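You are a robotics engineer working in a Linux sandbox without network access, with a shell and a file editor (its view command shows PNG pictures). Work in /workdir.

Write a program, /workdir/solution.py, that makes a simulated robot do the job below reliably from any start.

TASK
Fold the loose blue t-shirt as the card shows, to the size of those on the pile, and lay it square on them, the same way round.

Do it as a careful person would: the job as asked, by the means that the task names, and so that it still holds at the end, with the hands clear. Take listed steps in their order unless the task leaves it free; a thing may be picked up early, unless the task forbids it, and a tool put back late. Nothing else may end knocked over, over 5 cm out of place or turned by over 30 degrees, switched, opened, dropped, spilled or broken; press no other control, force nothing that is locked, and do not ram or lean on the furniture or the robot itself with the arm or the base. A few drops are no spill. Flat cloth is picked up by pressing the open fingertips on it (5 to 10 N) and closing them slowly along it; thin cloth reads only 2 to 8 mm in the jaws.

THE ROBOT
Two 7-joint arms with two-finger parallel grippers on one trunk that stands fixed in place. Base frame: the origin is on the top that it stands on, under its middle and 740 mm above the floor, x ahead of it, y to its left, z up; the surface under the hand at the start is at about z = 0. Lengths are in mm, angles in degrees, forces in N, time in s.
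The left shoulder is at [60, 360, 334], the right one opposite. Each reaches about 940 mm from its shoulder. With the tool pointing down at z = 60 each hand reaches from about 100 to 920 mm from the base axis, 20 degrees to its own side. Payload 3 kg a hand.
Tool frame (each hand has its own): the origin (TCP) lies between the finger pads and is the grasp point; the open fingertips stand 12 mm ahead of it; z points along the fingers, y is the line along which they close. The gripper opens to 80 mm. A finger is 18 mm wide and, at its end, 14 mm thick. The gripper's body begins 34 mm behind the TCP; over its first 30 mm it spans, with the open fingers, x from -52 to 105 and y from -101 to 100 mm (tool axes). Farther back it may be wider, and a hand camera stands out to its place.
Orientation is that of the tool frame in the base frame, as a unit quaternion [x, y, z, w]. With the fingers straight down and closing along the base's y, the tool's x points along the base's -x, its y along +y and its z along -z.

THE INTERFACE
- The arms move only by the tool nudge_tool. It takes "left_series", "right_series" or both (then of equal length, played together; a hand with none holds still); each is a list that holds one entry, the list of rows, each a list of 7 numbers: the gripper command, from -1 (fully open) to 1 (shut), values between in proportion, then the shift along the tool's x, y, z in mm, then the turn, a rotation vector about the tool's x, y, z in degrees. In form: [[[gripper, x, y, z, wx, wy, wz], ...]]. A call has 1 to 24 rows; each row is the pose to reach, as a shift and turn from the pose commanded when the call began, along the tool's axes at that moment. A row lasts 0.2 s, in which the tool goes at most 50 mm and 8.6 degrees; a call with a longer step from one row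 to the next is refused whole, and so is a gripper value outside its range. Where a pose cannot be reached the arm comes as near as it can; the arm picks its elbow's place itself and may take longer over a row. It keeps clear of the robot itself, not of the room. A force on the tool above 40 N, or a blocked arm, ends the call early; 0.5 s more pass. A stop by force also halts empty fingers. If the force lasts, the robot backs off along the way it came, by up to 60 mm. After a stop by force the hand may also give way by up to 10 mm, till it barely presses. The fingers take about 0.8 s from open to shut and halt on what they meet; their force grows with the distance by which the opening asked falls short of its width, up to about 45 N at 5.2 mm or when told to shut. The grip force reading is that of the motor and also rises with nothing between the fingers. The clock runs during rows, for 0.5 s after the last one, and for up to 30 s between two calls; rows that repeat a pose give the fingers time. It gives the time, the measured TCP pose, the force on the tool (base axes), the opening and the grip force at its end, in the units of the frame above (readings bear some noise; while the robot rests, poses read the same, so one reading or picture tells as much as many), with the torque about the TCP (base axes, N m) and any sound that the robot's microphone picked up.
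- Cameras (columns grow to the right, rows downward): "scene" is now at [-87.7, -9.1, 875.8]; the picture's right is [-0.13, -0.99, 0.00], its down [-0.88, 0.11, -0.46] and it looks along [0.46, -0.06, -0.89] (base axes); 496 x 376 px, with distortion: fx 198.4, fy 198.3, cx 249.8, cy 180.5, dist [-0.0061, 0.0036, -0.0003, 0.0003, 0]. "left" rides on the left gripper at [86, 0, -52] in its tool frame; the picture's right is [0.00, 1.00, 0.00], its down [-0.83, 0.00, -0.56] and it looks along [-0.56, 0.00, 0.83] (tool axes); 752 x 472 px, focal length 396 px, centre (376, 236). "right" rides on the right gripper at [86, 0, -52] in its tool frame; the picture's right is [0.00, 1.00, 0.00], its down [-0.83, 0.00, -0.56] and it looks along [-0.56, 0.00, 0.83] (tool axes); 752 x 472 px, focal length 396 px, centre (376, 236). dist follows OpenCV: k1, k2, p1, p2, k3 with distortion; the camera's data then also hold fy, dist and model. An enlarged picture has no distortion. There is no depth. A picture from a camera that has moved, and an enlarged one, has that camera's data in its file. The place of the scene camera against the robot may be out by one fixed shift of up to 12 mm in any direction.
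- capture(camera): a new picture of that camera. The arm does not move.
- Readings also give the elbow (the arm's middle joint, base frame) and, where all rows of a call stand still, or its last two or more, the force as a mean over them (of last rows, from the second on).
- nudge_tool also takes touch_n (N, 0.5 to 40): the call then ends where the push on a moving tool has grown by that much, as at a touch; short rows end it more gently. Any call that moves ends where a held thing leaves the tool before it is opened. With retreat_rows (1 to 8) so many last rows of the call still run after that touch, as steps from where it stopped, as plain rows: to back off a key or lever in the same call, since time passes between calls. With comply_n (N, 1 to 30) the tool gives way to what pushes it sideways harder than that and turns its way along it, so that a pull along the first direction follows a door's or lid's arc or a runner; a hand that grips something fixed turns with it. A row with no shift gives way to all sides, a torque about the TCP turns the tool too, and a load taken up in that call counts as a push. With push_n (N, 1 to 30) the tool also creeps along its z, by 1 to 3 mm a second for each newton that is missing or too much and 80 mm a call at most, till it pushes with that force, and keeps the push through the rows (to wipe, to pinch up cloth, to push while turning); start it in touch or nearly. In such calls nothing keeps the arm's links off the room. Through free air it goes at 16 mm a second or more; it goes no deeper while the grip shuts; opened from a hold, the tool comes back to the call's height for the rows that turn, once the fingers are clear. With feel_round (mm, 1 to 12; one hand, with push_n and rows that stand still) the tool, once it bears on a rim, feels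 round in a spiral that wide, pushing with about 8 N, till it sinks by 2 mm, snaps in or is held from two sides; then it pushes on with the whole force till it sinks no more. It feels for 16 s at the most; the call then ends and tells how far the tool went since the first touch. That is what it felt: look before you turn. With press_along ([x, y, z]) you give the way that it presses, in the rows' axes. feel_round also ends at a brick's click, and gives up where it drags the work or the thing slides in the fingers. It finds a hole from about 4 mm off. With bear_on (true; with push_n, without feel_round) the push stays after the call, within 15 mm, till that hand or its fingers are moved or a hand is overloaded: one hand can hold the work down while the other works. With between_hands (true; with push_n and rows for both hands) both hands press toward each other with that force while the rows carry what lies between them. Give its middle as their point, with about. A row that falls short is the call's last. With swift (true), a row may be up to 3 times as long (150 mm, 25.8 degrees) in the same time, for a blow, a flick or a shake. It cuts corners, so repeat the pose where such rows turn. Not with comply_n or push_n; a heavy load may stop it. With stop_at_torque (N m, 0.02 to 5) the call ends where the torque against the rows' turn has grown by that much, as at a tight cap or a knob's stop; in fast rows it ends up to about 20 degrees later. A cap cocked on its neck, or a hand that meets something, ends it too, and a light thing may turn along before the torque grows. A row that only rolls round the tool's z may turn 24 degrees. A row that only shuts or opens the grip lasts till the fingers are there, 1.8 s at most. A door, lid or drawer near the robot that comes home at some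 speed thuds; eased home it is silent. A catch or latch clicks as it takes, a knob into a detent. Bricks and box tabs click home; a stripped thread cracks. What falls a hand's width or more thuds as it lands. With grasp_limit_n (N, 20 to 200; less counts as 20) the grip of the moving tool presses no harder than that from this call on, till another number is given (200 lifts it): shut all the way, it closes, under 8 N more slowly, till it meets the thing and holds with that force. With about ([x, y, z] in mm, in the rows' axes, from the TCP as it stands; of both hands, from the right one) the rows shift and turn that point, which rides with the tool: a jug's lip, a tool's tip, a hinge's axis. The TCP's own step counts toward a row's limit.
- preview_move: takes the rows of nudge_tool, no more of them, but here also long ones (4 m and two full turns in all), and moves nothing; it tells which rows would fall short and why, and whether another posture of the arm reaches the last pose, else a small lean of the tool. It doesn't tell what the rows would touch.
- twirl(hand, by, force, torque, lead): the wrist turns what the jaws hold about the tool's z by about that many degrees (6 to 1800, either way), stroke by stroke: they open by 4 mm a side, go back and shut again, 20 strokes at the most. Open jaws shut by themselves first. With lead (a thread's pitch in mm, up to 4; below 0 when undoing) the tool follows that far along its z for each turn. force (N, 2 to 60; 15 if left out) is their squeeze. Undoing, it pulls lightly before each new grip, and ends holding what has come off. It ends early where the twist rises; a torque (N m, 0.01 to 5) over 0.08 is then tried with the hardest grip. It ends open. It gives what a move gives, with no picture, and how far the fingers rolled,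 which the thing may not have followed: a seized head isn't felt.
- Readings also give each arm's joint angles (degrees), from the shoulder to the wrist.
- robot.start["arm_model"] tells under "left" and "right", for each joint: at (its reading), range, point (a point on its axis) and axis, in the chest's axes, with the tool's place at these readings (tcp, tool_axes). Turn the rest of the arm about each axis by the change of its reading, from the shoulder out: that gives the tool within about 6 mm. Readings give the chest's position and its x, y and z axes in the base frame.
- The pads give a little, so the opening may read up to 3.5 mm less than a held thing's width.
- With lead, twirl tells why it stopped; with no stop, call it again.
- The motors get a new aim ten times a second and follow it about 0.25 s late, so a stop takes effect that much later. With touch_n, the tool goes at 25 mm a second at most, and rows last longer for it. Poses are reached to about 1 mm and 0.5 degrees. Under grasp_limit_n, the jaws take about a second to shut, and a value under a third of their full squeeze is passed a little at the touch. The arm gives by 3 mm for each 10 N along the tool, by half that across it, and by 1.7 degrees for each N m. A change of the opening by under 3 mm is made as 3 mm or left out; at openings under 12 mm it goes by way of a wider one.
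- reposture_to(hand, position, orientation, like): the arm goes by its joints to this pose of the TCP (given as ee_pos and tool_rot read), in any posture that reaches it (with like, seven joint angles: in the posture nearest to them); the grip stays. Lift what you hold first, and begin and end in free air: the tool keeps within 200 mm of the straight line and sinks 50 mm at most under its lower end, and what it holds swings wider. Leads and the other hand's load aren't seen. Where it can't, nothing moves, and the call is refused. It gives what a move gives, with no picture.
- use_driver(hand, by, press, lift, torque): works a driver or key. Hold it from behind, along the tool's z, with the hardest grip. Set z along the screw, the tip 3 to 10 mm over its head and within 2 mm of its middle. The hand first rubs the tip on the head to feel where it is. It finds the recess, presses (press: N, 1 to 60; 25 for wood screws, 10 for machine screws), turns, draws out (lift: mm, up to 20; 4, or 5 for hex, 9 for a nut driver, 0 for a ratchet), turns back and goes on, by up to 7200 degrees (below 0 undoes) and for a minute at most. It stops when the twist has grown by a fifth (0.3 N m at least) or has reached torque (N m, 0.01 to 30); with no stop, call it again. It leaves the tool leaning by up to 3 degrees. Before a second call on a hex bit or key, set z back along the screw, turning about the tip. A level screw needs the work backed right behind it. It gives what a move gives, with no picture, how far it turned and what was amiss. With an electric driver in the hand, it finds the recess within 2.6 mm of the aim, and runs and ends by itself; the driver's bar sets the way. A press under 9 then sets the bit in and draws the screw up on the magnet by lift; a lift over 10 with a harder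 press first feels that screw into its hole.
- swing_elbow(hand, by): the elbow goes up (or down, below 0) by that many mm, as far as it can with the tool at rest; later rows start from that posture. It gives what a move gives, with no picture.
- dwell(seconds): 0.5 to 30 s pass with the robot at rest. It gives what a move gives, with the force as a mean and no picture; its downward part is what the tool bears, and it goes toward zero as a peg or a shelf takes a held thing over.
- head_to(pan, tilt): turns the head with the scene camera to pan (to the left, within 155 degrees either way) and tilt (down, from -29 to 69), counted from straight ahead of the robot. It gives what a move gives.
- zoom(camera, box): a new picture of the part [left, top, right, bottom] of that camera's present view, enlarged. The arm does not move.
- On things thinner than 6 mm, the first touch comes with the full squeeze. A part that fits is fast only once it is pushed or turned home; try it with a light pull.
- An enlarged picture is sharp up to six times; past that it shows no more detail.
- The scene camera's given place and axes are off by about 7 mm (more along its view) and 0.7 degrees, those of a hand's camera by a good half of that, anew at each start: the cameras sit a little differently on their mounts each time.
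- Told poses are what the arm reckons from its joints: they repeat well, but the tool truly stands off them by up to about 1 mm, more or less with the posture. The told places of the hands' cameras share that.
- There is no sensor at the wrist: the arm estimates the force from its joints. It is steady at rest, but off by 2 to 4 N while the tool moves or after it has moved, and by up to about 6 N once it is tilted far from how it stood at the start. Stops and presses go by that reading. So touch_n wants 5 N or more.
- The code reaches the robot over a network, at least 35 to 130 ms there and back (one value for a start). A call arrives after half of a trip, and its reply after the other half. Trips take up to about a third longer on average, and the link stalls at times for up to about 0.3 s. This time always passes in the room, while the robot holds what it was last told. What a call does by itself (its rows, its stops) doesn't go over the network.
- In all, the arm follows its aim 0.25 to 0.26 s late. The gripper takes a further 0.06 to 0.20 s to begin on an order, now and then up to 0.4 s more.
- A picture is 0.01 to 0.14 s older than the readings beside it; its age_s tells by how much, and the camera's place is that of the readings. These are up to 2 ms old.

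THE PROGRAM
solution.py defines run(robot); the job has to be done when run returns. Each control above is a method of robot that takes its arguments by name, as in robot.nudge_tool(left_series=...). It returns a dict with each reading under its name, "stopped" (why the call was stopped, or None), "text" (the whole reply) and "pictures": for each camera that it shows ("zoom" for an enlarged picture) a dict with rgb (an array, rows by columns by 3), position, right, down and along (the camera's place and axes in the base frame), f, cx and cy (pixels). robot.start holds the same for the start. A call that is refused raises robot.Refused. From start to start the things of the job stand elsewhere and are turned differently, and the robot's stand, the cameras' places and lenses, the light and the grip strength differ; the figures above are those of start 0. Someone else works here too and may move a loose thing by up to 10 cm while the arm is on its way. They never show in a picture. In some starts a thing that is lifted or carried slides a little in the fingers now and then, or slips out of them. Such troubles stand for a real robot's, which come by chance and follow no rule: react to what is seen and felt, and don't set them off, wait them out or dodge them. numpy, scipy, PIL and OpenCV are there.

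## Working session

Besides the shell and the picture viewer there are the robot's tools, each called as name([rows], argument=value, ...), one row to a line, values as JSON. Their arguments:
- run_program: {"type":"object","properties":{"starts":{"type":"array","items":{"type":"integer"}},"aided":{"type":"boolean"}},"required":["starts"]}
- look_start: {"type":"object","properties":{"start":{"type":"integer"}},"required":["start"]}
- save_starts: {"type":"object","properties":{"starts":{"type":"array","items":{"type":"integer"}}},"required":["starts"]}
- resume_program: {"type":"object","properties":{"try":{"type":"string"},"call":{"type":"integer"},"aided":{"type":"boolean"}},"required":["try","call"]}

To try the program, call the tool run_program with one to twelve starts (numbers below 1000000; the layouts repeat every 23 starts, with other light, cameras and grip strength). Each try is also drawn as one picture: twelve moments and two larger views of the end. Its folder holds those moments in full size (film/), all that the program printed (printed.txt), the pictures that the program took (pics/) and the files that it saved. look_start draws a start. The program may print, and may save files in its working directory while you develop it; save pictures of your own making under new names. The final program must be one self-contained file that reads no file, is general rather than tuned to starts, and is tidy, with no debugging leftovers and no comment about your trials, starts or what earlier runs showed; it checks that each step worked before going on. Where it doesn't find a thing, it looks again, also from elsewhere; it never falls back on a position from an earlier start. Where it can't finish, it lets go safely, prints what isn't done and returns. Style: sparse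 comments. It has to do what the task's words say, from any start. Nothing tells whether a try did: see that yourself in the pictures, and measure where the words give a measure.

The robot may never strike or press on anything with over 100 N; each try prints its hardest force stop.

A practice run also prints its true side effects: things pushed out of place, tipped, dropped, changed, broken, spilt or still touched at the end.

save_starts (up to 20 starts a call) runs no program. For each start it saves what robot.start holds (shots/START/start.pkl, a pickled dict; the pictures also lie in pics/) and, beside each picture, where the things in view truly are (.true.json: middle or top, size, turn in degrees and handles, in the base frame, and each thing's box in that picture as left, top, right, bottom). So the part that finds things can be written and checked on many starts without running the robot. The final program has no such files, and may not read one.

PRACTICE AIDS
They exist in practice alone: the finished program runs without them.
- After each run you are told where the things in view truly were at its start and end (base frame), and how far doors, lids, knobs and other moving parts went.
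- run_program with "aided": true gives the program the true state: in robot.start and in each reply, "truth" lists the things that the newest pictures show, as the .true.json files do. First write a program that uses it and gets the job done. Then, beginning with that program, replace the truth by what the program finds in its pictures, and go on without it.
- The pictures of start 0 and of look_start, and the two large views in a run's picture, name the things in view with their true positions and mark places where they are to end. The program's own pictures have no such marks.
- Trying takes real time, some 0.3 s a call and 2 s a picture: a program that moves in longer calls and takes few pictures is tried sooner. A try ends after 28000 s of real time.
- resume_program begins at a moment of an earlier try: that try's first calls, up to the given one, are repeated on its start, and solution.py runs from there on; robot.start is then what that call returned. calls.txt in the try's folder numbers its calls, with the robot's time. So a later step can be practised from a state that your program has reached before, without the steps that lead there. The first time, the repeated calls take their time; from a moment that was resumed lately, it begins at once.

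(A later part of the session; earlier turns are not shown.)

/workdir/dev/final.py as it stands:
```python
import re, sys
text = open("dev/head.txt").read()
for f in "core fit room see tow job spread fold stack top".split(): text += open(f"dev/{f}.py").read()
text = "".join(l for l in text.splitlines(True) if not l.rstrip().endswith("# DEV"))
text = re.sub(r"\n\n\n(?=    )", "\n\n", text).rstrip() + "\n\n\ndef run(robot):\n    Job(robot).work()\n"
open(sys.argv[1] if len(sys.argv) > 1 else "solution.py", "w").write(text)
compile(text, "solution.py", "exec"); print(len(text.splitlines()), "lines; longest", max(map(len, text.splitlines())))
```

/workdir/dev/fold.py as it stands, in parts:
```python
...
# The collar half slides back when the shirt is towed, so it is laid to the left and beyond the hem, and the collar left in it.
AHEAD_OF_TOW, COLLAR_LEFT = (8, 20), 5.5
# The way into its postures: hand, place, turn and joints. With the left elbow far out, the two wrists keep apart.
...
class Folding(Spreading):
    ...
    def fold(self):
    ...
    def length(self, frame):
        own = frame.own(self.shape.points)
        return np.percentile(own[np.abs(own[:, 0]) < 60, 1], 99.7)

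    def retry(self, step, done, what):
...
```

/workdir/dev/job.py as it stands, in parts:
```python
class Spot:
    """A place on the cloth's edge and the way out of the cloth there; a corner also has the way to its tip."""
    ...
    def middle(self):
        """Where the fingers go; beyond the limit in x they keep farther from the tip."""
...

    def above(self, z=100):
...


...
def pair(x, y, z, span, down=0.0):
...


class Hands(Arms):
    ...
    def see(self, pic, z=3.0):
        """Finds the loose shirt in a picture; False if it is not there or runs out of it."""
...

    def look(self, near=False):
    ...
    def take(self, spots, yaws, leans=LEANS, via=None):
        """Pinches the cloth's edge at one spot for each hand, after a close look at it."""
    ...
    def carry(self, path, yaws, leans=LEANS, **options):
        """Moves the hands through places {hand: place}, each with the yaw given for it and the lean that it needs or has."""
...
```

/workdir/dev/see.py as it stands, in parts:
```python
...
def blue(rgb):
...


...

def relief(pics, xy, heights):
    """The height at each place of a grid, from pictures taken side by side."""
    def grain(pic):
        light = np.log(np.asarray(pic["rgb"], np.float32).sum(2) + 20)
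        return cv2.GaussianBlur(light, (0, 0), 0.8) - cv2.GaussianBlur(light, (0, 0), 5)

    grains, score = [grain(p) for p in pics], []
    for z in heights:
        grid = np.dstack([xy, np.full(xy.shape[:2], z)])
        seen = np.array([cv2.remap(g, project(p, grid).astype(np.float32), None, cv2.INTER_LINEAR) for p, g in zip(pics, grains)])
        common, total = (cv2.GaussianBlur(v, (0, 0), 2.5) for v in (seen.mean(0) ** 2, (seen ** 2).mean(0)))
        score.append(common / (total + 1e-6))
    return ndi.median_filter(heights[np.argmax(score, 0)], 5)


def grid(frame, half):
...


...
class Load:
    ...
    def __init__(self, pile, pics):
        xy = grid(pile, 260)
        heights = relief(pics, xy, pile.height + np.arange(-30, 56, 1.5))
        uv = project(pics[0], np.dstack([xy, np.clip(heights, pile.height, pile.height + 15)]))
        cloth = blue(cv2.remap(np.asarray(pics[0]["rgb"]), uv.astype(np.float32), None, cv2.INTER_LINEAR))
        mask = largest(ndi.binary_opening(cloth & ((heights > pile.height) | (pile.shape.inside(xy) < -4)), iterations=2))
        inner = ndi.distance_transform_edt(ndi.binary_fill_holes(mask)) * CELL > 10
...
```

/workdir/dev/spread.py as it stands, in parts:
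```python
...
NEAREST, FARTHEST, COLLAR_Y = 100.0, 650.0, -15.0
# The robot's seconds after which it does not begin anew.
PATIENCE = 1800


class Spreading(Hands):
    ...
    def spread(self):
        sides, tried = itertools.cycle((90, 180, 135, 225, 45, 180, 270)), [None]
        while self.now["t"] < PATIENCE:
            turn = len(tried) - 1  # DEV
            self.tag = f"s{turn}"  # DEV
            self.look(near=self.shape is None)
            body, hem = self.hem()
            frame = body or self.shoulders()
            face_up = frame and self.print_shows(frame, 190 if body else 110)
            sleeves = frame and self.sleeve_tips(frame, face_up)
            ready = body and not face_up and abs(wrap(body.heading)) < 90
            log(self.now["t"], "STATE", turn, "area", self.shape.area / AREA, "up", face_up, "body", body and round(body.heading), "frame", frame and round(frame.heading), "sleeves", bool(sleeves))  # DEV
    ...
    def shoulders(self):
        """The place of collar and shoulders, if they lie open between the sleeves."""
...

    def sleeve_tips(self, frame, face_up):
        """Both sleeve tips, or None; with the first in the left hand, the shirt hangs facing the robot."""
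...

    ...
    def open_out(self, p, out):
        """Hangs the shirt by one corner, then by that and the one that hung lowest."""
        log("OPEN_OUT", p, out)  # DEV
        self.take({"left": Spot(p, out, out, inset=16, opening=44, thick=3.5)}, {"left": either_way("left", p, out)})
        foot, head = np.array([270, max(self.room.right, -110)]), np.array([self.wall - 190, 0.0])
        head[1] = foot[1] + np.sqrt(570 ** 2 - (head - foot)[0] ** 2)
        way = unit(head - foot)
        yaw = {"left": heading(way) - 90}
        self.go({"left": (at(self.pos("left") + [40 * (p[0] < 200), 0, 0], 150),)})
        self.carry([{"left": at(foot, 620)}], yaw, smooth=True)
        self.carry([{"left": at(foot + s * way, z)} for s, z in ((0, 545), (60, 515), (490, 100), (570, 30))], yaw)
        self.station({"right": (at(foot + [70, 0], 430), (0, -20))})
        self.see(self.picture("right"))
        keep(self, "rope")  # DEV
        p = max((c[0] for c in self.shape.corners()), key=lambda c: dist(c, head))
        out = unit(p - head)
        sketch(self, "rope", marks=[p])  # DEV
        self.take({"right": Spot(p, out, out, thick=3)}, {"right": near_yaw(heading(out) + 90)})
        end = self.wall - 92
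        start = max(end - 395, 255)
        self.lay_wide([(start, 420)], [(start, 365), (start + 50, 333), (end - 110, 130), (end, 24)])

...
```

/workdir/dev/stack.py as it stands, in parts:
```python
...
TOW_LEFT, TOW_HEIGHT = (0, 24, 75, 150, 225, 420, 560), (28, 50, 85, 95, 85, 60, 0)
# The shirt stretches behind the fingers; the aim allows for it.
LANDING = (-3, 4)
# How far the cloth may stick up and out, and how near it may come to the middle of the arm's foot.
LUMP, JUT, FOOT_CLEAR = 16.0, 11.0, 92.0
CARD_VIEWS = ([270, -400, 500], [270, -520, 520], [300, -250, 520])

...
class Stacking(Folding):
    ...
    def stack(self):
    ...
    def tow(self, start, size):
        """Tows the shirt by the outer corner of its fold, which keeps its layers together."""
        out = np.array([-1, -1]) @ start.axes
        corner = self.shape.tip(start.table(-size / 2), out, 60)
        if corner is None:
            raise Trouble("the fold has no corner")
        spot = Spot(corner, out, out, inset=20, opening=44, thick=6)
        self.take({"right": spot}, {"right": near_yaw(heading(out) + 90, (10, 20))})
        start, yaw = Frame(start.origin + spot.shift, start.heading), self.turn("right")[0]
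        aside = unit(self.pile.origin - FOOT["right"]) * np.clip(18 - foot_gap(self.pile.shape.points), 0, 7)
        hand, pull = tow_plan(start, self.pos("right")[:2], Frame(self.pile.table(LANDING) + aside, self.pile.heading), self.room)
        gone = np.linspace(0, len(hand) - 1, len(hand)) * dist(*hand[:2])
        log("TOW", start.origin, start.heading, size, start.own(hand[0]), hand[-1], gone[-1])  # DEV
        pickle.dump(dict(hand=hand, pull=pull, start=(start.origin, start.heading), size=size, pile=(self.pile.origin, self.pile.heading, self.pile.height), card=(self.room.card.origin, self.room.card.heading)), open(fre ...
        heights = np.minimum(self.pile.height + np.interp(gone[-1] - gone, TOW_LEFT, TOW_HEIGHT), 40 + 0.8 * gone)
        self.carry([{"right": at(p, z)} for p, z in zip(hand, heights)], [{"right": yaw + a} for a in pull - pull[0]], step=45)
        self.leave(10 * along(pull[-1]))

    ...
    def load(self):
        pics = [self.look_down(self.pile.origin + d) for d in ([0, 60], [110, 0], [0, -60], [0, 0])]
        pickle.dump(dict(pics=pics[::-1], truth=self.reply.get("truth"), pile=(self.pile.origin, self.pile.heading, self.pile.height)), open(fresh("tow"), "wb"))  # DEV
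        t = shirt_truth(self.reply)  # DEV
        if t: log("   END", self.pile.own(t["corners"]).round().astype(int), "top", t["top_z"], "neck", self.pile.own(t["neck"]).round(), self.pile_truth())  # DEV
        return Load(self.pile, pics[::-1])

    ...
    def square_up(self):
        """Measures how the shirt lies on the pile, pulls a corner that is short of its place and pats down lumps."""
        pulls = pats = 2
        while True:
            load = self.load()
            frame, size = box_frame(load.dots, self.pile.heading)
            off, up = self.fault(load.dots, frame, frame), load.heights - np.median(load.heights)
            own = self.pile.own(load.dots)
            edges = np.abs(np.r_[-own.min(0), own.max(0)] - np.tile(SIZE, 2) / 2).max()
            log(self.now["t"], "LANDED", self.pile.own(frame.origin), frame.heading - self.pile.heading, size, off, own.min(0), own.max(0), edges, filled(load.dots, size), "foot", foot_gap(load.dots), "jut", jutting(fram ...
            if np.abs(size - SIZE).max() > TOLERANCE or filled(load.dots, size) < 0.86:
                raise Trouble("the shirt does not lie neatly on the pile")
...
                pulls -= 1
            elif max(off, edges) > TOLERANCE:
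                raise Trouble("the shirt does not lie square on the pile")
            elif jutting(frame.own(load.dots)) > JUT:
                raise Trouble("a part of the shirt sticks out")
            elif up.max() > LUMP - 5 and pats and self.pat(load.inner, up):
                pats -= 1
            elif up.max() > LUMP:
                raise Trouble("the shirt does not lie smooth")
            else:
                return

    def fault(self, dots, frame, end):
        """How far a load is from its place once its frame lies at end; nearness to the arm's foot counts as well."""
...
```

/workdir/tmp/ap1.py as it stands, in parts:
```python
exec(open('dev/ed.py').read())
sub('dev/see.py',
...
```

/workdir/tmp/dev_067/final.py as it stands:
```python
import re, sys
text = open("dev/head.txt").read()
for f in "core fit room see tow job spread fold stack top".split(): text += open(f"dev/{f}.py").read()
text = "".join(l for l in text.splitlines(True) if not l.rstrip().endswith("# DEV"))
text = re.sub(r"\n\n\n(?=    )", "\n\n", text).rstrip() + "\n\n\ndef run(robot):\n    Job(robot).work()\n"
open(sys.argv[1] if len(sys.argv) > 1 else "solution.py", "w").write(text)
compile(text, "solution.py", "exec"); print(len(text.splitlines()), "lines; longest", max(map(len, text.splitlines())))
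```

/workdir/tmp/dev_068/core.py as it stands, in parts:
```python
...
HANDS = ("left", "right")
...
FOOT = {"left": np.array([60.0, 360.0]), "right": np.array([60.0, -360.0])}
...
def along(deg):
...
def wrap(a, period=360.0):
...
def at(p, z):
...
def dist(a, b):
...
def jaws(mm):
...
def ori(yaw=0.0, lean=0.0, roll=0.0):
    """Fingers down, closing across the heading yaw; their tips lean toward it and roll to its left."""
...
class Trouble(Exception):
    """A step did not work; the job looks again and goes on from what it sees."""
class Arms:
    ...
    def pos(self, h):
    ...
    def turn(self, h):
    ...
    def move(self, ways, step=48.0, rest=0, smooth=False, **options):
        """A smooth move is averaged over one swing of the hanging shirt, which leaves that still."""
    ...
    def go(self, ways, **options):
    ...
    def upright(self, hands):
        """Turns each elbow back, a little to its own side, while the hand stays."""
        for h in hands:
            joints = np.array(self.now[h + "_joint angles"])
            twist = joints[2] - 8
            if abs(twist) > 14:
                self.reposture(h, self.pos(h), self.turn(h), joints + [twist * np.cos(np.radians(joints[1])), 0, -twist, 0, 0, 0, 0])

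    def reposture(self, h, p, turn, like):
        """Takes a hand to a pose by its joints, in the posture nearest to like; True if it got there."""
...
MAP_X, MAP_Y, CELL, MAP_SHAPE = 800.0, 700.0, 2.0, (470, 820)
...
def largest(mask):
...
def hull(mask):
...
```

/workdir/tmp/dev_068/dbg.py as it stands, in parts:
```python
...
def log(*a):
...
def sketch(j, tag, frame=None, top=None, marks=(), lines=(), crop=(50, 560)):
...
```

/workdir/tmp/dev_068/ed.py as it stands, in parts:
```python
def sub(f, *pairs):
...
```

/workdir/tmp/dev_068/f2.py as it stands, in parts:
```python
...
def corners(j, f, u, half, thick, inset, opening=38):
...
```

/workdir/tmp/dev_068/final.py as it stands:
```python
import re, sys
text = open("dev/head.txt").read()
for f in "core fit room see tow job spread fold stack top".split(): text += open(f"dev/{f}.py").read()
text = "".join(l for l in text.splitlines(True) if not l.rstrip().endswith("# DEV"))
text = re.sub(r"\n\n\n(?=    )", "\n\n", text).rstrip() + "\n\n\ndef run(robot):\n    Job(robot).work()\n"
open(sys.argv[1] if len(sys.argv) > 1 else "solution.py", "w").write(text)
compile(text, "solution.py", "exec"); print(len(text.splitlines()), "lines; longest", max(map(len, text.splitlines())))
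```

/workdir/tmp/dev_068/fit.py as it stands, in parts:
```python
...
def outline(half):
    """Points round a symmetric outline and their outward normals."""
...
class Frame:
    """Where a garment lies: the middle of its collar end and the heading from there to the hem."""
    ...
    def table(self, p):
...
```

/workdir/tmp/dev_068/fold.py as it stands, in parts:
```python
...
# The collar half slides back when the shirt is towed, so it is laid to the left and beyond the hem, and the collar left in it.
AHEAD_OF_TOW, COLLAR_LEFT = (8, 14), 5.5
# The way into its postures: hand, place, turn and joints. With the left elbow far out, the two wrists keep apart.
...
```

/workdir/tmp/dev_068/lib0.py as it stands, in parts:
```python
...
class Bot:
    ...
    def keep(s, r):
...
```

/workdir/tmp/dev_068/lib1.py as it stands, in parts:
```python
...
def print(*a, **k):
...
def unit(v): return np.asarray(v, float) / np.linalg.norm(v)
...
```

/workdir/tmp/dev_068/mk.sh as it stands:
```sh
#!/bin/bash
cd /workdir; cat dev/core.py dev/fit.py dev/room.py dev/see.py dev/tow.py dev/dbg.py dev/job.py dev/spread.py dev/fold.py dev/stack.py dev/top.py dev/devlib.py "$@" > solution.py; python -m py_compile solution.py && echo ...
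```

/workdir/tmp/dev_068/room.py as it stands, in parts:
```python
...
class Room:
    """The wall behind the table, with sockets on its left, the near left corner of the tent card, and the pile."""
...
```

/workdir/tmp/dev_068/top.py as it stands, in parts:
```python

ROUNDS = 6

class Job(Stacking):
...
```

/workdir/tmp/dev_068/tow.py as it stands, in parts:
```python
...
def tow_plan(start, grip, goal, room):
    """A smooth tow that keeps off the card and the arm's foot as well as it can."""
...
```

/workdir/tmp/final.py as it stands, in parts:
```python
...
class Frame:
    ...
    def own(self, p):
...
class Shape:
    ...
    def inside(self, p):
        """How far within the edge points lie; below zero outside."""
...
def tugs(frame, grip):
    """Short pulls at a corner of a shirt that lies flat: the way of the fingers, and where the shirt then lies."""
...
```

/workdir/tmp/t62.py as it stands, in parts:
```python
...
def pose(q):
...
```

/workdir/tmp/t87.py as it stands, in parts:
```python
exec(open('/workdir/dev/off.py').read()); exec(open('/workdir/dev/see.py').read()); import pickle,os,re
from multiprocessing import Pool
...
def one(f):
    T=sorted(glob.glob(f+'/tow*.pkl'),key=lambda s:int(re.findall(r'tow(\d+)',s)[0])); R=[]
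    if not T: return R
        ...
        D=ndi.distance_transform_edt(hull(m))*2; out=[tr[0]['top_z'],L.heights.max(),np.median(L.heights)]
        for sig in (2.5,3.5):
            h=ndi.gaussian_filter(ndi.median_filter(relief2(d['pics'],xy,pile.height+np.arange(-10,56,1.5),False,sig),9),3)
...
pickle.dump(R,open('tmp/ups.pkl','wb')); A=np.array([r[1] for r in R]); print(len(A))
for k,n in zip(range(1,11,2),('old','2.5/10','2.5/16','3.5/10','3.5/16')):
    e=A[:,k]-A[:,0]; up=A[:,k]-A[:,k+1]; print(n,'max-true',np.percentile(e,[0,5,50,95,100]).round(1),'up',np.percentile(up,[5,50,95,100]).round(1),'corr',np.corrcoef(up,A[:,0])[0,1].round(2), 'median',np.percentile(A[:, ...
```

```bash
cd /workdir; cat > tmp/ap2.py <<'EOF'
exec(open('dev/ed.py').read())
sub('dev/see.py',
('''def relief(pics, xy, heights):
    """The height at each place of a grid, from pictures taken side by side."""
    def grain(pic):
        light = np.log(np.asarray(pic["rgb"], np.float32).sum(2) + 20)
        return cv2.GaussianBlur(light, (0, 0), 0.8) - cv2.GaussianBlur(light, (0, 0), 5)

    grains, score = [grain(p) for p in pics], []
''', '''def grain(rgb, edges):
    """The fine detail of a picture; without edges, only that within the cloth's outline."""
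    light = np.log(rgb.sum(2, dtype=np.float32) + 20)
    used = np.float32(edges | ndi.binary_erosion(hull(largest(blue(rgb))), iterations=3))
    coarse = cv2.GaussianBlur(light * used, (0, 0), 5) / (cv2.GaussianBlur(used, (0, 0), 5) + 1e-6)
    return used * (cv2.GaussianBlur(light, (0, 0), 0.8) - coarse)


def relief(pics, xy, heights, edges=True):
    """The height at each place of a grid, from pictures taken side by side."""
    grains, score = [grain(np.asarray(p["rgb"]), edges) for p in pics], []
'''),
('''        xy = grid(pile, 260)
        heights = relief(pics, xy, pile.height + np.arange(-30, 56, 1.5))
''', '''        xy, levels = grid(pile, 260), pile.height + np.arange(-30, 56, 1.5)
        heights = relief(pics, xy, levels)
'''),
('''        inner = ndi.distance_transform_edt(ndi.binary_fill_holes(mask)) * CELL > 10
        self.dots, self.inner, self.heights = xy[mask], xy[inner], ndi.gaussian_filter(ndi.median_filter(heights, 9), 3)[inner]
''', '''        inner = ndi.distance_transform_edt(hull(mask)) * CELL > 10
        surface = ndi.gaussian_filter(ndi.median_filter(relief(pics, xy, levels, edges=False), 9), 3)
        self.dots, self.inner, self.heights = xy[mask], xy[inner], surface[inner]
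'''))
sub('dev/fold.py', ('= (8, 20), 5.5', '= (8, 14), 5.5'))
sub('dev/stack.py',
('[110, 0], [0, -60]', '[60, 0], [0, -60]'),
('''# The shirt stretches behind the fingers; the aim allows for it.
LANDING = (-3, 4)''', '''# The shirt stretches and lags behind the fingers; the aim allows for it.
LANDING, LAG = (-3, 4), 1.5'''),
('''        hand, pull = tow_plan(start, self.pos("right")[:2], Frame(self.pile.table(LANDING) + aside, self.pile.heading), self.room)
''', '''        goal = Frame(self.pile.table(LANDING) + aside, self.pile.heading + LAG)
        hand, pull = tow_plan(start, self.pos("right")[:2], goal, self.room)
'''),
('= 16.0, 11.0, 92.0', '= 15.0, 11.0, 92.0'), ('LUMP - 5', 'LUMP - 4'))
sub('dev/spread.py',
('''# The robot's seconds after which it does not begin anew.
PATIENCE = 1800
''', '''SPREADS = 30
'''),
('''        while self.now["t"] < PATIENCE:
''', '''        for _ in range(SPREADS):
'''),
('''        self.take({"left": Spot(p, out, out, inset=16''', '''        if dist(p, FOOT["left"]) > 700:
            self.go({"left": ([380, 20, 380], (0, 0))})
        self.take({"left": Spot(p, out, out, inset=16'''),
('''        p = max((c[0] for c in self.shape.corners()), key=lambda c: dist(c, head))
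''', '''        p, tip, _ = max(self.shape.corners(), key=lambda c: dist(c[0], head) + 80 * c[2])
'''),
('Spot(p, out, out, thick=3)}, {"right"', 'Spot(p, out, tip, thick=3)}, {"right"'))
sub('dev/top.py', ('''ROUNDS = 6''', '''# How often, and up to which of the robot's seconds, the job is begun anew.
ROUNDS, PATIENCE = 8, 2400'''))
EOF
python tmp/ap2.py; dev/mk.sh dev/main.py; grep -n "177\.\|174\.\|17[0-9]\." runs/069_start165/calls.txt | head; sed -i 's/for sig in (2.5,3.5)/for sig in ()/; s/zip(range(1,11,2)/zip(range(1,3,2)/; s/Pool(6)/Pool(2)/' tmp/t87.py; python tmp/t87.py
```

```text
ok
91:91 172.3 s nudge_tool
92:92 174.3 s reposture_to
93:93 174.4 s capture
94:94 177.5 s nudge_tool
95:95 178.9 s nudge_tool
610:610 1174.8 s nudge_tool
611:611 1179.2 s nudge_toolmultiprocessing.pool.RemoteTraceback: 
"""
Traceback (most recent call last):
  File "/workdir/tmp/t87.py", line 20, in one
    pile=Pile(pickle.load(open(f+'/pile.pkl','rb'))['pics'])
  File "<string>", line 129, in __init__
  File "<string>", line 83, in relief
  File "/workdir/tmp/t87.py", line 5, in grain
    rgb = np.asarray(pic["rgb"])
                     ~~~^^^^^^^
IndexError: only integers, slices (`:`), ellipsis (`...`), numpy.newaxis (`None`) and integer or boolean arrays are valid indices
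"""

The above exception was the direct cause of the following exception:

Traceback (most recent call last):
  File "/workdir/tmp/t87.py", line 32, in <module>
    with Pool(2) as p: R=sum(p.map(one,sorted(glob.glob('runs/06[789]_start*'))),[])
                             ~~~~~^^^^^^^^^^^^^^^^^^^^^^^^^^^^^^^^^^^^^^^^^^^^^^
IndexError: only integers, slices (`:`), ellipsis (`...`), numpy.newaxis (`None`) and integer or boolean arrays are valid indices
```

```bash
cd /workdir; sed -i 's/^def grain(/def grain2(/' tmp/t87.py; python tmp/t87.py; cat dev/r1.py; grep -m1 room runs/069_start165/log.txt; cat > dev/r2.py <<'EOF'


def run(robot):
    try:
        j = Job(robot); j.wall = 732.0; j.room = Room(732.0, Frame((459, -350), -10)); j.tag = "r"
        j.look()
        frame = j.shoulders(); tips = j.sleeve_tips(frame, True); log(tips)
        j.open_out(tips[0], unit(tips[0] - tips[1]))
        j.look(); sketch(j, "after")
    except Exception: log("CRASH", traceback.format_exc()[-900:])
EOF
dev/mk.sh dev/r2.py
```

```text
144
old max-true [-6.7 -4.7 -1.6  1.5  6.9] up [ 7.  10.7 16.9 30. ] corr 0.83 median [82.2 85.3 88.5]
def run(robot):
    j = resume(robot, 728); j.look("strip"); j.fold_over(); scan(j, "end")
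room 738.0 [459.4, -349.5] -10.48
ok
```

resume_program(try="069_start165", call=92, aided=true)

```text
start 165: the program ran to its end; ended at 231 s after 29 calls; force stops 0; side effects: none; picture: runs/070_start165/film.png
truly, at the start (base frame, mm): blue t-shirt middle [244.0, -152.0, 26.0], its own corners (two of the hem, then the upper outer ends) [[192.0, -182.0, 6.0], [212.0, -132.0, 2.0], [258.0, -184.0, 1.0], [223.0, -8.0, 7.0]], the middle of its top edge [278.0, -109.0, 2.0], 21% lying open; folding card middle [510.0, -578.0, 133.0], turned -101.0 degrees; folded blue t-shirt middle [178.0, -621.0, 52.0], turned -86.0 degrees
truly, at the end (base frame, mm): blue t-shirt middle [571.0, -2.0, 8.0], its own corners (two of the hem, then the upper outer ends) [[423.0, -18.0, 10.0], [667.0, -216.0, 6.0], [411.0, -158.0, 2.0], [651.0, 261.0, 18.0]], the middle of its top edge [464.0, 116.0, 2.0], 54% lying open; folding card middle [510.0, -578.0, 133.0], turned -101.0 degrees
```

```bash
cd /workdir; cat runs/070_start165/log.txt | cut -c1-200; python dev/mont.py tmp/m.png 4 450 runs/070_start165/v*.png runs/069_start165/v08_s4.png
```

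```text
  shoulders [0.88, 0.46, 0.31, 0.88]
[array([ 668.71575072, -236.36943578]), array([392.66520166, 191.9884834 ])]
OPEN_OUT [668.7, -236.4] [0.5, -0.8]
  take left [660.0, -222.9] [-192.2, -36.0] 14.02
  wall 736.0 736.0
  fine left [-6.0, 6.0] [-6.0, 8.0]
  take left [654.1, -214.9] [-192.2, -30.0] 15.52
  pinch 190.4 {'left': ([654.9, -212.3, 17.8], 4.3, 4.5)}
   truth [[459, 62, 6], [255, 3, 2], [387, -41, 1], [548, 391, 24], [447, 212, 9]] top 42.0 corners [[445, -64], [572, 384], [537, 395], [224, 21]]
  take right [241.8, 24.0] [-30.8, 0.0] 19.12
  fine right [2.0, -4.0] [-0.8, 1.5]
  take right [241.0, 25.4] [-30.8, 0.0] 18.77
  pinch 213.4 {'right': ([242.4, 26.9, 16.4], 4.3, 8.3)}
  span 470.35
   truth [[423, -18, 10], [667, -216, 6], [411, -158, 2], [651, 261, 18], [464, 116, 2]] top 43.0 corners [[415, -167], [675, -219], [670, 265], [484, 173]]
```

View /workdir/tmp/m.png

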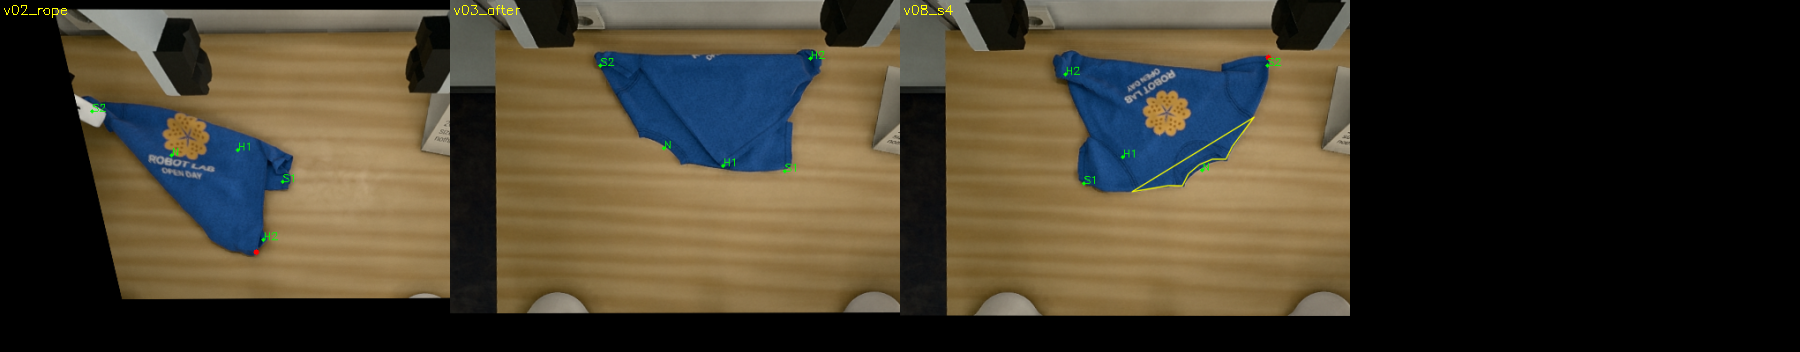

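```bash
cd /workdir; python dev/final.py tmp/final.py; python - <<'EOF'
import ast,re
src=open('tmp/final.py').read(); t=ast.parse(src)
names=set()
for n in ast.walk(t):
    if isinstance(n,(ast.FunctionDef,ast.ClassDef)): names.add(n.name)
for n in t.body:
    if isinstance(n,ast.Assign):
        for x in ast.walk(n.targets[0]):
            if isinstance(x,ast.Name): names.add(x.id)
print('unused',[n for n in names if len(re.findall(r'\b'+n+r'\b',src))<2])
attrs=set(re.findall(r'self\.(\w+)',src)); print('attrs once',[a for a in attrs if len(re.findall(r'\.'+a+r'\b',src))<2 and a not in names])
print([ (i+1,len(l)) for i,l in enumerate(src.splitlines()) if len(l)>130])
for w in ('log(','pickle','traceback','DEV','truth','open(','sketch','keep(','.tag','.reply','.pic ='): print(w,src.count(w),end='; ')
EOF
python -m pyflakes tmp/final.py 2>&1 | head; grep -n "#" tmp/final.py
```

```text
1289 lines; longest 160
unused ['run']
attrs once []
[(59, 131), (99, 132), (152, 133), (158, 133), (717, 138), (728, 133), (837, 132), (921, 139), (1023, 131), (1048, 138), (1207, 138), (1212, 141), (1221, 143), (1242, 160)]
log( 1; pickle 0; traceback 0; DEV 0; truth 0; open( 0; sketch 0; keep( 0; .tag 0; .reply 0; .pic = 0; 
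python3.13: No module named pyflakes
169:# Top views are maps of the table: far side up, the robot's left on the left.
218:# Half the outline of the flat shirt: (across, down from the collar tips), from the neck to the hem.
340:# Balls (x, y, z, radius in tool axes) that cover a hand, its camera and its wrist.
405:# Where the open fingers show to a hand camera that sits as told: columns from the middle, and top row.
545:# A shirt towed by a corner of its fold follows like a trailer, whose length goes by the way that is left.
589:        # At the open end, a pull across only draws the layers apart.
789:# The hanging shirt is drawn out along the table between these distances from the robot.
929:# Where the first fold line runs at the sleeve and at the hem, and how far the second is from the edge that it leaves.
932:# The lower down a sleeve is held, the more slack its shoulder keeps.
934:# The last fold: share of the way, height, yaw and lean of the hands.
936:# The least distance at which the two hands do not touch at its end.
938:# The collar half slides back when the shirt is towed, so it is laid to the left and beyond the hem, and the collar left in it.
940:# The way into its postures: hand, place, turn and joints. With the left elbow far out, the two wrists keep apart.
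1069:# The fingers' height over the pile, by the way that is left to go.
1071:# The shirt stretches and lags behind the fingers; the aim allows for it.
1073:# How far the cloth may stick up and out, and how near it may come to the middle of the arm's foot.
1250:# How often, and up to which of the robot's seconds, the job is begun anew.
```

```bash
cd /workdir; grep -n "log(" tmp/final.py; awk 'length>130{print NR": "$0}' tmp/final.py; sed -n 1,8p tmp/final.py; sed -n 1180,1289p tmp/final.py
```

```text
468:    light = np.log(rgb.sum(2, dtype=np.float32) + 20)
59:     """Moves the hands. An aim is (x, y, z, yaw, lean, roll, grip); a waypoint is (place, turn, grip), where None keeps a value."""
99:                 if dist(pose[:3], aim[:3]) > 12 or dist(wrap(pose[3:] - aim[3:6]), 0) > 6 or "now the measured one" in (stop or ""):
152:                 self.reposture(h, self.pos(h), self.turn(h), joints + [twist * np.cos(np.radians(joints[1])), 0, -twist, 0, 0, 0, 0])
158:                 self.now = self.robot.reposture_to(hand=h, position=[float(v) for v in p], orientation=ori(*turn).as_quat().tolist(),
717:                 self.go({h: [(None, None, jaws(s.opening)), (self.pos(h) + [0, 0, 30],), (s.above(),)] for h, s in spots.items()}, rest=1)
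728:         low = {h: 12 * np.cos(np.radians(t[1])) + 9 * abs(np.sin(np.radians(t[1]))) + spots[h].thick - 1.6 for h, t in turns.items()}
837:             wings = self.shape.inside(body.table([(s * 185, u) for s in (1, -1) for u in range(90, 200, 10)])).reshape(2, -1).max(1)
921:             self.carry([pair(x, COLLAR_Y + slope * (x - NEAREST), z, span, down) for x, z in way], dict.fromkeys(HANDS, down), smooth=True)
1023:         return [at(start + (goal - start) * t, z) for t, z in ((0.25, 8 + top / 2), (0.5, top), (0.75, (top + end) / 2), (1, end))]
1048:             spots[h] = Spot(p + np.array([side * 16, 4]) @ frame.axes, np.array([side, -1]) @ frame.axes, inset=10, opening=40, thick=4.5)
1207:                 found += [(self.fault(rim, frame, end) + 0.05 * dist(way, 0), spot, turn, way) for way, end in tugs(frame, spot.middle())]
1212:             self.move({"right": [(self.pos("right") + at((way - 6 * spot.out) * t, z),) for t, z in ((0.2, 8), (0.8, 12), (1, 6))]}, step=10)
1221:             turn, margin = self.room.turn("right", [at(p, top + 14), at(p, top + 75)], dict.fromkeys(range(-90, 61, 30), 0), range(-42, 43, 6))
1242:                 way = [at(spot.middle(), 150), at(over, 420), at(over, 560), [230, -540, 600], [290, -360, 600], [300, -60, 600], [450, 40, 200], [520, 60, 40]]
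"""Folds the loose t-shirt as the card shows and lays it square on the pile. Lengths are in mm, angles in degrees."""
import itertools

import numpy as np
import cv2
from scipy import ndimage as ndi
from scipy.optimize import least_squares
from scipy.spatial.transform import Rotation as Rot
            edges = np.abs(np.r_[-own.min(0), own.max(0)] - np.tile(SIZE, 2) / 2).max()
            if np.abs(size - SIZE).max() > TOLERANCE or filled(load.dots, size) < 0.86:
                raise Trouble("the shirt does not lie neatly on the pile")
            if max(off + 2, edges) > TOLERANCE - 2 and pulls and self.tug(load.dots, frame):
                pulls -= 1
            elif max(off, edges) > TOLERANCE:
                raise Trouble("the shirt does not lie square on the pile")
            elif jutting(frame.own(load.dots)) > JUT:
                raise Trouble("a part of the shirt sticks out")
            elif up.max() > LUMP - 4 and pats and self.pat(load.inner, up):
                pats -= 1
            elif up.max() > LUMP:
                raise Trouble("the shirt does not lie smooth")
            else:
                return

    def fault(self, dots, frame, end):
        """How far a load is from its place once its frame lies at end; nearness to the arm's foot counts as well."""
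        return max(misplaced(end, self.pile), TOLERANCE - 2 * foot_gap(end.table(frame.own(dots))))

    def tug(self, dots, frame):
        """Pulls at the corner that helps most; False if none does."""
        rim = cv2.convexHull(dots.astype(np.float32))[:, 0]
        found = [(self.fault(rim, frame, frame) - 3, None, None, None)]
        for corner in CORNERS:
            spot, turn, margin = self.load_corner(dots, unit(np.sign(corner) @ frame.axes))
            if margin > 0:
                found += [(self.fault(rim, frame, end) + 0.05 * dist(way, 0), spot, turn, way) for way, end in tugs(frame, spot.middle())]
        _, spot, turn, way = min(found, key=lambda f: f[0])
        if spot is None:
            return False
        if self.nip(spot, turn):
            self.move({"right": [(self.pos("right") + at((way - 6 * spot.out) * t, z),) for t, z in ((0.2, 8), (0.8, 12), (1, 6))]}, step=10)
        self.leave(4 * spot.out)
        return True

    def pat(self, xy, up):
        """Presses the highest places down with the fingertips; False if the hand reaches none."""
        top, count = self.pile.height, 0
        while count < 3 and up.max() > 7:
            p = xy[up.argmax()]
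            turn, margin = self.room.turn("right", [at(p, top + 14), at(p, top + 75)], dict.fromkeys(range(-90, 61, 30), 0), range(-42, 43, 6))
            up = np.where(np.linalg.norm(xy - p, axis=1) < (40 if margin > 0 else 10), 0, up)
            if margin > 0:
                count += 1
                if self.hover(at(p, top + 75), turn, 14) and self.move({"right": (at(p, top + 45),)}):
                    self.move({"right": [(at(p, top + z),) for z in (35, 28, 22, 18, 14)]}, touch_n=14)
                    self.move({"right": (at(p, top + 80),)})
        if count:
            self.rise()
        return count > 0

    def fetch(self):
        """Lifts the shirt off the pile, or from beside it, and lays it on the open table again."""
        self.station({"left": ([360, 420, 430], (0, 0))})
        for toward in (-135, -45, -90, 0, 180, 45):
            dots = self.load().dots
            if len(dots) * CELL ** 2 < 8000:
                return
            spot, turn, margin = self.load_corner(dots, along(self.pile.heading + toward))
            if margin > 0 and self.nip(spot, turn):
                over = off_foot(dots.mean(0))
                way = [at(spot.middle(), 150), at(over, 420), at(over, 560), [230, -540, 600], [290, -360, 600], [300, -60, 600], [450, 40, 200], [520, 60, 40]]
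                self.carry([{"right": p} for p in way], [{"right": turn[0] * t} for t in (1, 0.8, 0.6, 0.3, 0, 0, 0, 0)])
                return self.let_go(["right"])
            if margin > 0:
                self.leave()
        raise Trouble("the shirt does not come off the pile")


# How often, and up to which of the robot's seconds, the job is begun anew.
ROUNDS, PATIENCE = 8, 2400


class Job(Stacking):
    def survey(self):
        self.go({h: (at(self.pos(h), 430),) for h in HANDS})
        for y in (70, -40, 200):
            self.go({"left": ([350, y, 620], (0, -27)), "right": (CARD_VIEWS[0], (0, -5))}, rest=2)
            self.wall = find_wall(self.picture("left"))
            if self.wall:
                return self.survey_card()
        raise Trouble("the table's far edge is not to be seen")

    def attempt(self):
        if self.room is None:
            self.survey()
        if self.pile:
            self.fetch()
        self.spread()
        self.fold()
        self.stack()

    def work(self):
        for _ in range(ROUNDS):
            try:
                self.attempt()
                print("Done: the shirt lies folded and square on the pile.")
                return
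            except (Trouble, self.robot.Refused) as trouble:
                amiss = trouble
                self.set_down()
            if self.now["t"] > PATIENCE:
                break
        self.withdraw(HANDS)
        print(f"Not done: {amiss}.")


def run(robot):
    Job(robot).work()
```

```bash
cd /workdir; cat > tmp/ap3.py <<'EOF'
exec(open('dev/ed.py').read())
sub('dev/core.py',
('''    """Moves the hands. An aim is (x, y, z, yaw, lean, roll, grip); a waypoint is (place, turn, grip), where None keeps a value."""''',
 '''    """Moves the hands. An aim is (x, y, z, yaw, lean, roll, grip); a waypoint is (place, turn, grip), None keeping a value."""'''),
('''                if dist(pose[:3], aim[:3]) > 12 or dist(wrap(pose[3:] - aim[3:6]), 0) > 6 or "now the measured one" in (stop or ""):
''', '''                astray = dist(pose[:3], aim[:3]) > 12 or dist(wrap(pose[3:] - aim[3:6]), 0) > 6
                if astray or "now the measured one" in (stop or ""):
'''),
('''                self.reposture(h, self.pos(h), self.turn(h), joints + [twist * np.cos(np.radians(joints[1])), 0, -twist, 0, 0, 0, 0])
''', '''                joints[[0, 2]] += twist * np.cos(np.radians(joints[1])), -twist
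                self.reposture(h, self.pos(h), self.turn(h), joints)
'''),
('''            joints = np.array(self.now[h + "_joint angles"])
''', '''            joints = np.array(self.now[h + "_joint angles"], float)
'''),
('''position=[float(v) for v in p], orientation=ori(*turn).as_quat().tolist(),
                                                   like=[float(v) for v in like])''',
 '''position=[float(v) for v in p], like=[float(v) for v in like],
                                                   orientation=ori(*turn).as_quat().tolist())'''))
sub('dev/job.py',
('''                self.go({h: [(None, None, jaws(s.opening)), (self.pos(h) + [0, 0, 30],), (s.above(),)] for h, s in spots.items()}, rest=1)
''', '''                self.go({h: [(None, None, jaws(s.opening)), (self.pos(h) + [0, 0, 30],), (s.above(),)]
                         for h, s in spots.items()}, rest=1)
'''),
('''        low = {h: 12 * np.cos(np.radians(t[1])) + 9 * abs(np.sin(np.radians(t[1]))) + spots[h].thick - 1.6 for h, t in turns.items()}
''', '''        low = {h: along(abs(lean)) @ (12, 9) + spots[h].thick - 1.6 for h, (_, lean) in turns.items()}
'''))
sub('dev/spread.py',
('''            wings = self.shape.inside(body.table([(s * 185, u) for s in (1, -1) for u in range(90, 200, 10)])).reshape(2, -1).max(1)
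''', '''            wings = np.array([self.shape.inside(body.table([(s * 185, u) for u in range(90, 200, 10)])).max() for s in (1, -1)])
'''),
('''            self.carry([pair(x, COLLAR_Y + slope * (x - NEAREST), z, span, down) for x, z in way], dict.fromkeys(HANDS, down), smooth=True)
''', '''            path = [pair(x, COLLAR_Y + slope * (x - NEAREST), z, span, down) for x, z in way]
            self.carry(path, dict.fromkeys(HANDS, down), smooth=True)
'''),
('''        p, tip, _ = max(self.shape.corners()''', '''        if self.shape.area < 4000:
            raise Trouble("the shirt has not been laid out")
        p, tip, _ = max(self.shape.corners()'''))
sub('dev/fold.py',
('''        return [at(start + (goal - start) * t, z) for t, z in ((0.25, 8 + top / 2), (0.5, top), (0.75, (top + end) / 2), (1, end))]
''', '''        heights = {0.25: 8 + top / 2, 0.5: top, 0.75: (top + end) / 2, 1: end}
        return [at(start + (goal - start) * share, z) for share, z in heights.items()]
'''),
('''            spots[h] = Spot(p + np.array([side * 16, 4]) @ frame.axes, np.array([side, -1]) @ frame.axes, inset=10, opening=40, thick=4.5)
''', '''            spots[h] = Spot(p + (side * 16, 4) @ frame.axes, (side, -1) @ frame.axes, inset=10, opening=40, thick=4.5)
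'''),
('''        return np.percentile(own[np.abs(own[:, 0]) < 60, 1], 99.7)
''', '''        return np.percentile(np.r_[0, own[np.abs(own[:, 0]) < 60, 1]], 99.7)
'''))
sub('dev/stack.py',
('''                found += [(self.fault(rim, frame, end) + 0.05 * dist(way, 0), spot, turn, way) for way, end in tugs(frame, spot.middle())]
''', '''                found += [(self.fault(rim, frame, end) + 0.05 * dist(way, 0), spot, turn, way)
                          for way, end in tugs(frame, spot.middle())]
'''),
('''            self.move({"right": [(self.pos("right") + at((way - 6 * spot.out) * t, z),) for t, z in ((0.2, 8), (0.8, 12), (1, 6))]}, step=10)
''', '''            shifts = [at((way - 6 * spot.out) * share, z) for share, z in ((0.2, 8), (0.8, 12), (1, 6))]
            self.move({"right": [(self.pos("right") + shift,) for shift in shifts]}, step=10)
'''),
('''        top, count = self.pile.height, 0
''', '''        top, yaws, count = self.pile.height, dict.fromkeys(range(-90, 61, 30), 0), 0
'''),
('''at(p, top + 75)], dict.fromkeys(range(-90, 61, 30), 0), range''', '''at(p, top + 75)], yaws, range'''),
('''                way = [at(spot.middle(), 150), at(over, 420), at(over, 560), [230, -540, 600], [290, -360, 600], [300, -60, 600], [450, 40, 200], [520, 60, 40]]
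''', '''                way = [at(spot.middle(), 150), at(over, 420), at(over, 560), *WAY_BACK]
'''),
('''CARD_VIEWS = (''', '''WAY_BACK = ([230, -540, 600], [290, -360, 600], [300, -60, 600], [450, 40, 200], [520, 60, 40])
CARD_VIEWS = ('''))
sub('dev/top.py', ('except (Trouble, self.robot.Refused) as trouble:', 'except (Trouble, self.robot.Refused, ValueError, cv2.error) as trouble:'))
EOF
python tmp/ap3.py; dev/mk.sh dev/main.py; for L in 060_start83 067_start123; do T=250 LOAD=runs/$L python dev/mock.py 0 runs/052_start9/k03_s1.pkl T2 flat half strip pack; grep -E "CRASH|Error|ROUND|LANDED|TUG|FETCH|pinch" tmp/mock/log.txt | cut -c1-170 | head -14; done; python dev/final.py; T=250 LOAD=runs/060_start83 python dev/mock.py 0 runs/052_start9/k03_s1.pkl T2 flat half strip pack; ls tmp/mock
```

```text
ok
Done: the shirt lies folded and square on the pile.
  pinch 14.8 {'left': ([197.1, 5.0, 13.9], 3, 0.0)}
  pinch 34.6 {'right': ([287.1, -69.5, 13.4], 3, 0.0)}
  pinch 56.2 {'left': ([572.0, 311.8, 13.4], 3, 0.0), 'right': ([246.5, -64.4, 13.4], 3, 0.0)}
  pinch 78.0 {'left': ([594.5, 173.4, 12.8], 3, 0.0), 'right': ([608.0, -144.2, 12.8], 3, 0.0)}
  pinch 105.4 {'right': ([251.9, 258.5, 13.4], 3, 0.0)}
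  pinch 110.8 {'left': ([592.4, 177.4, 12.8], 3, 0.0)}
  pinch 129.8 {'left': ([262.7, -244.7, 13.8], 3, 0.0)}
  pinch 135.2 {'right': ([608.0, -146.2, 12.8], 3, 0.0)}
  pinch 152.4 {'left': ([194.1, 102.5, 17.6], 3, 0.0), 'right': ([191.9, -83.9, 17.6], 3, 0.0)}
  pinch 176.2 {'right': ([400.0, -75.3, 16.4], 3, 0.0)}
193.2 LANDED [-5.0, 8.0] -0.0 [210.0, 236.0] 8.0 [-110.0, -110.0] [100.0, 126.0] 12.0 0.95 foot 53.29 jut 8.0 up 11.2 [66.0, -72.0]
219.2 LANDED [-5.0, 8.0] -0.0 [210.0, 236.0] 8.0 [-110.0, -110.0] [100.0, 126.0] 12.0 0.95 foot 53.29 jut 8.0 up 11.2 [66.0, -72.0]
245.2 LANDED [-5.0, 8.0] -0.0 [210.0, 236.0] 8.0 [-110.0, -110.0] [100.0, 126.0] 12.0 0.95 foot 53.29 jut 8.0 up 11.2 [66.0, -72.0]
Not done: the shirt does not come to lie flat.
  pinch 14.8 {'left': ([197.1, 5.0, 13.9], 3, 0.0)}
  pinch 34.6 {'right': ([287.1, -69.5, 13.4], 3, 0.0)}
  pinch 56.2 {'left': ([572.0, 311.8, 13.4], 3, 0.0), 'right': ([246.5, -64.4, 13.4], 3, 0.0)}
  pinch 78.0 {'left': ([594.5, 173.4, 12.8], 3, 0.0), 'right': ([608.0, -144.2, 12.8], 3, 0.0)}
  pinch 105.4 {'right': ([251.9, 258.5, 13.4], 3, 0.0)}
  pinch 110.8 {'left': ([592.4, 177.4, 12.8], 3, 0.0)}
  pinch 129.8 {'left': ([262.7, -244.7, 13.8], 3, 0.0)}
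  pinch 135.2 {'right': ([608.0, -146.2, 12.8], 3, 0.0)}
  pinch 152.4 {'left': ([194.1, 102.5, 17.6], 3, 0.0), 'right': ([191.9, -83.9, 17.6], 3, 0.0)}
  pinch 176.2 {'right': ([400.0, -75.3, 16.4], 3, 0.0)}
193.2 LANDED [8.2, -13.9] 5.19 [223.4, 242.1] 23.46 [-98.0, -140.0] [128.0, 112.0] 21.0 0.91 foot 17.74 jut 4.53 up 9.84 [-20.0, -36.0]
TUG [-64.4, 107.8] [-4.4, 18.1] 16.05
  pinch 201.6 {'right': ([119.4, -651.3, 74.6], 3, 0.0)}
213.6 LANDED [8.2, -13.9] 5.19 [223.4, 242.1] 23.46 [-98.0, -140.0] [128.0, 112.0] 21.0 0.91 foot 17.74 jut 4.53 up 9.84 [-20.0, -36.0]
1299 lines; longest 130
Done: the shirt lies folded and square on the pile.
```

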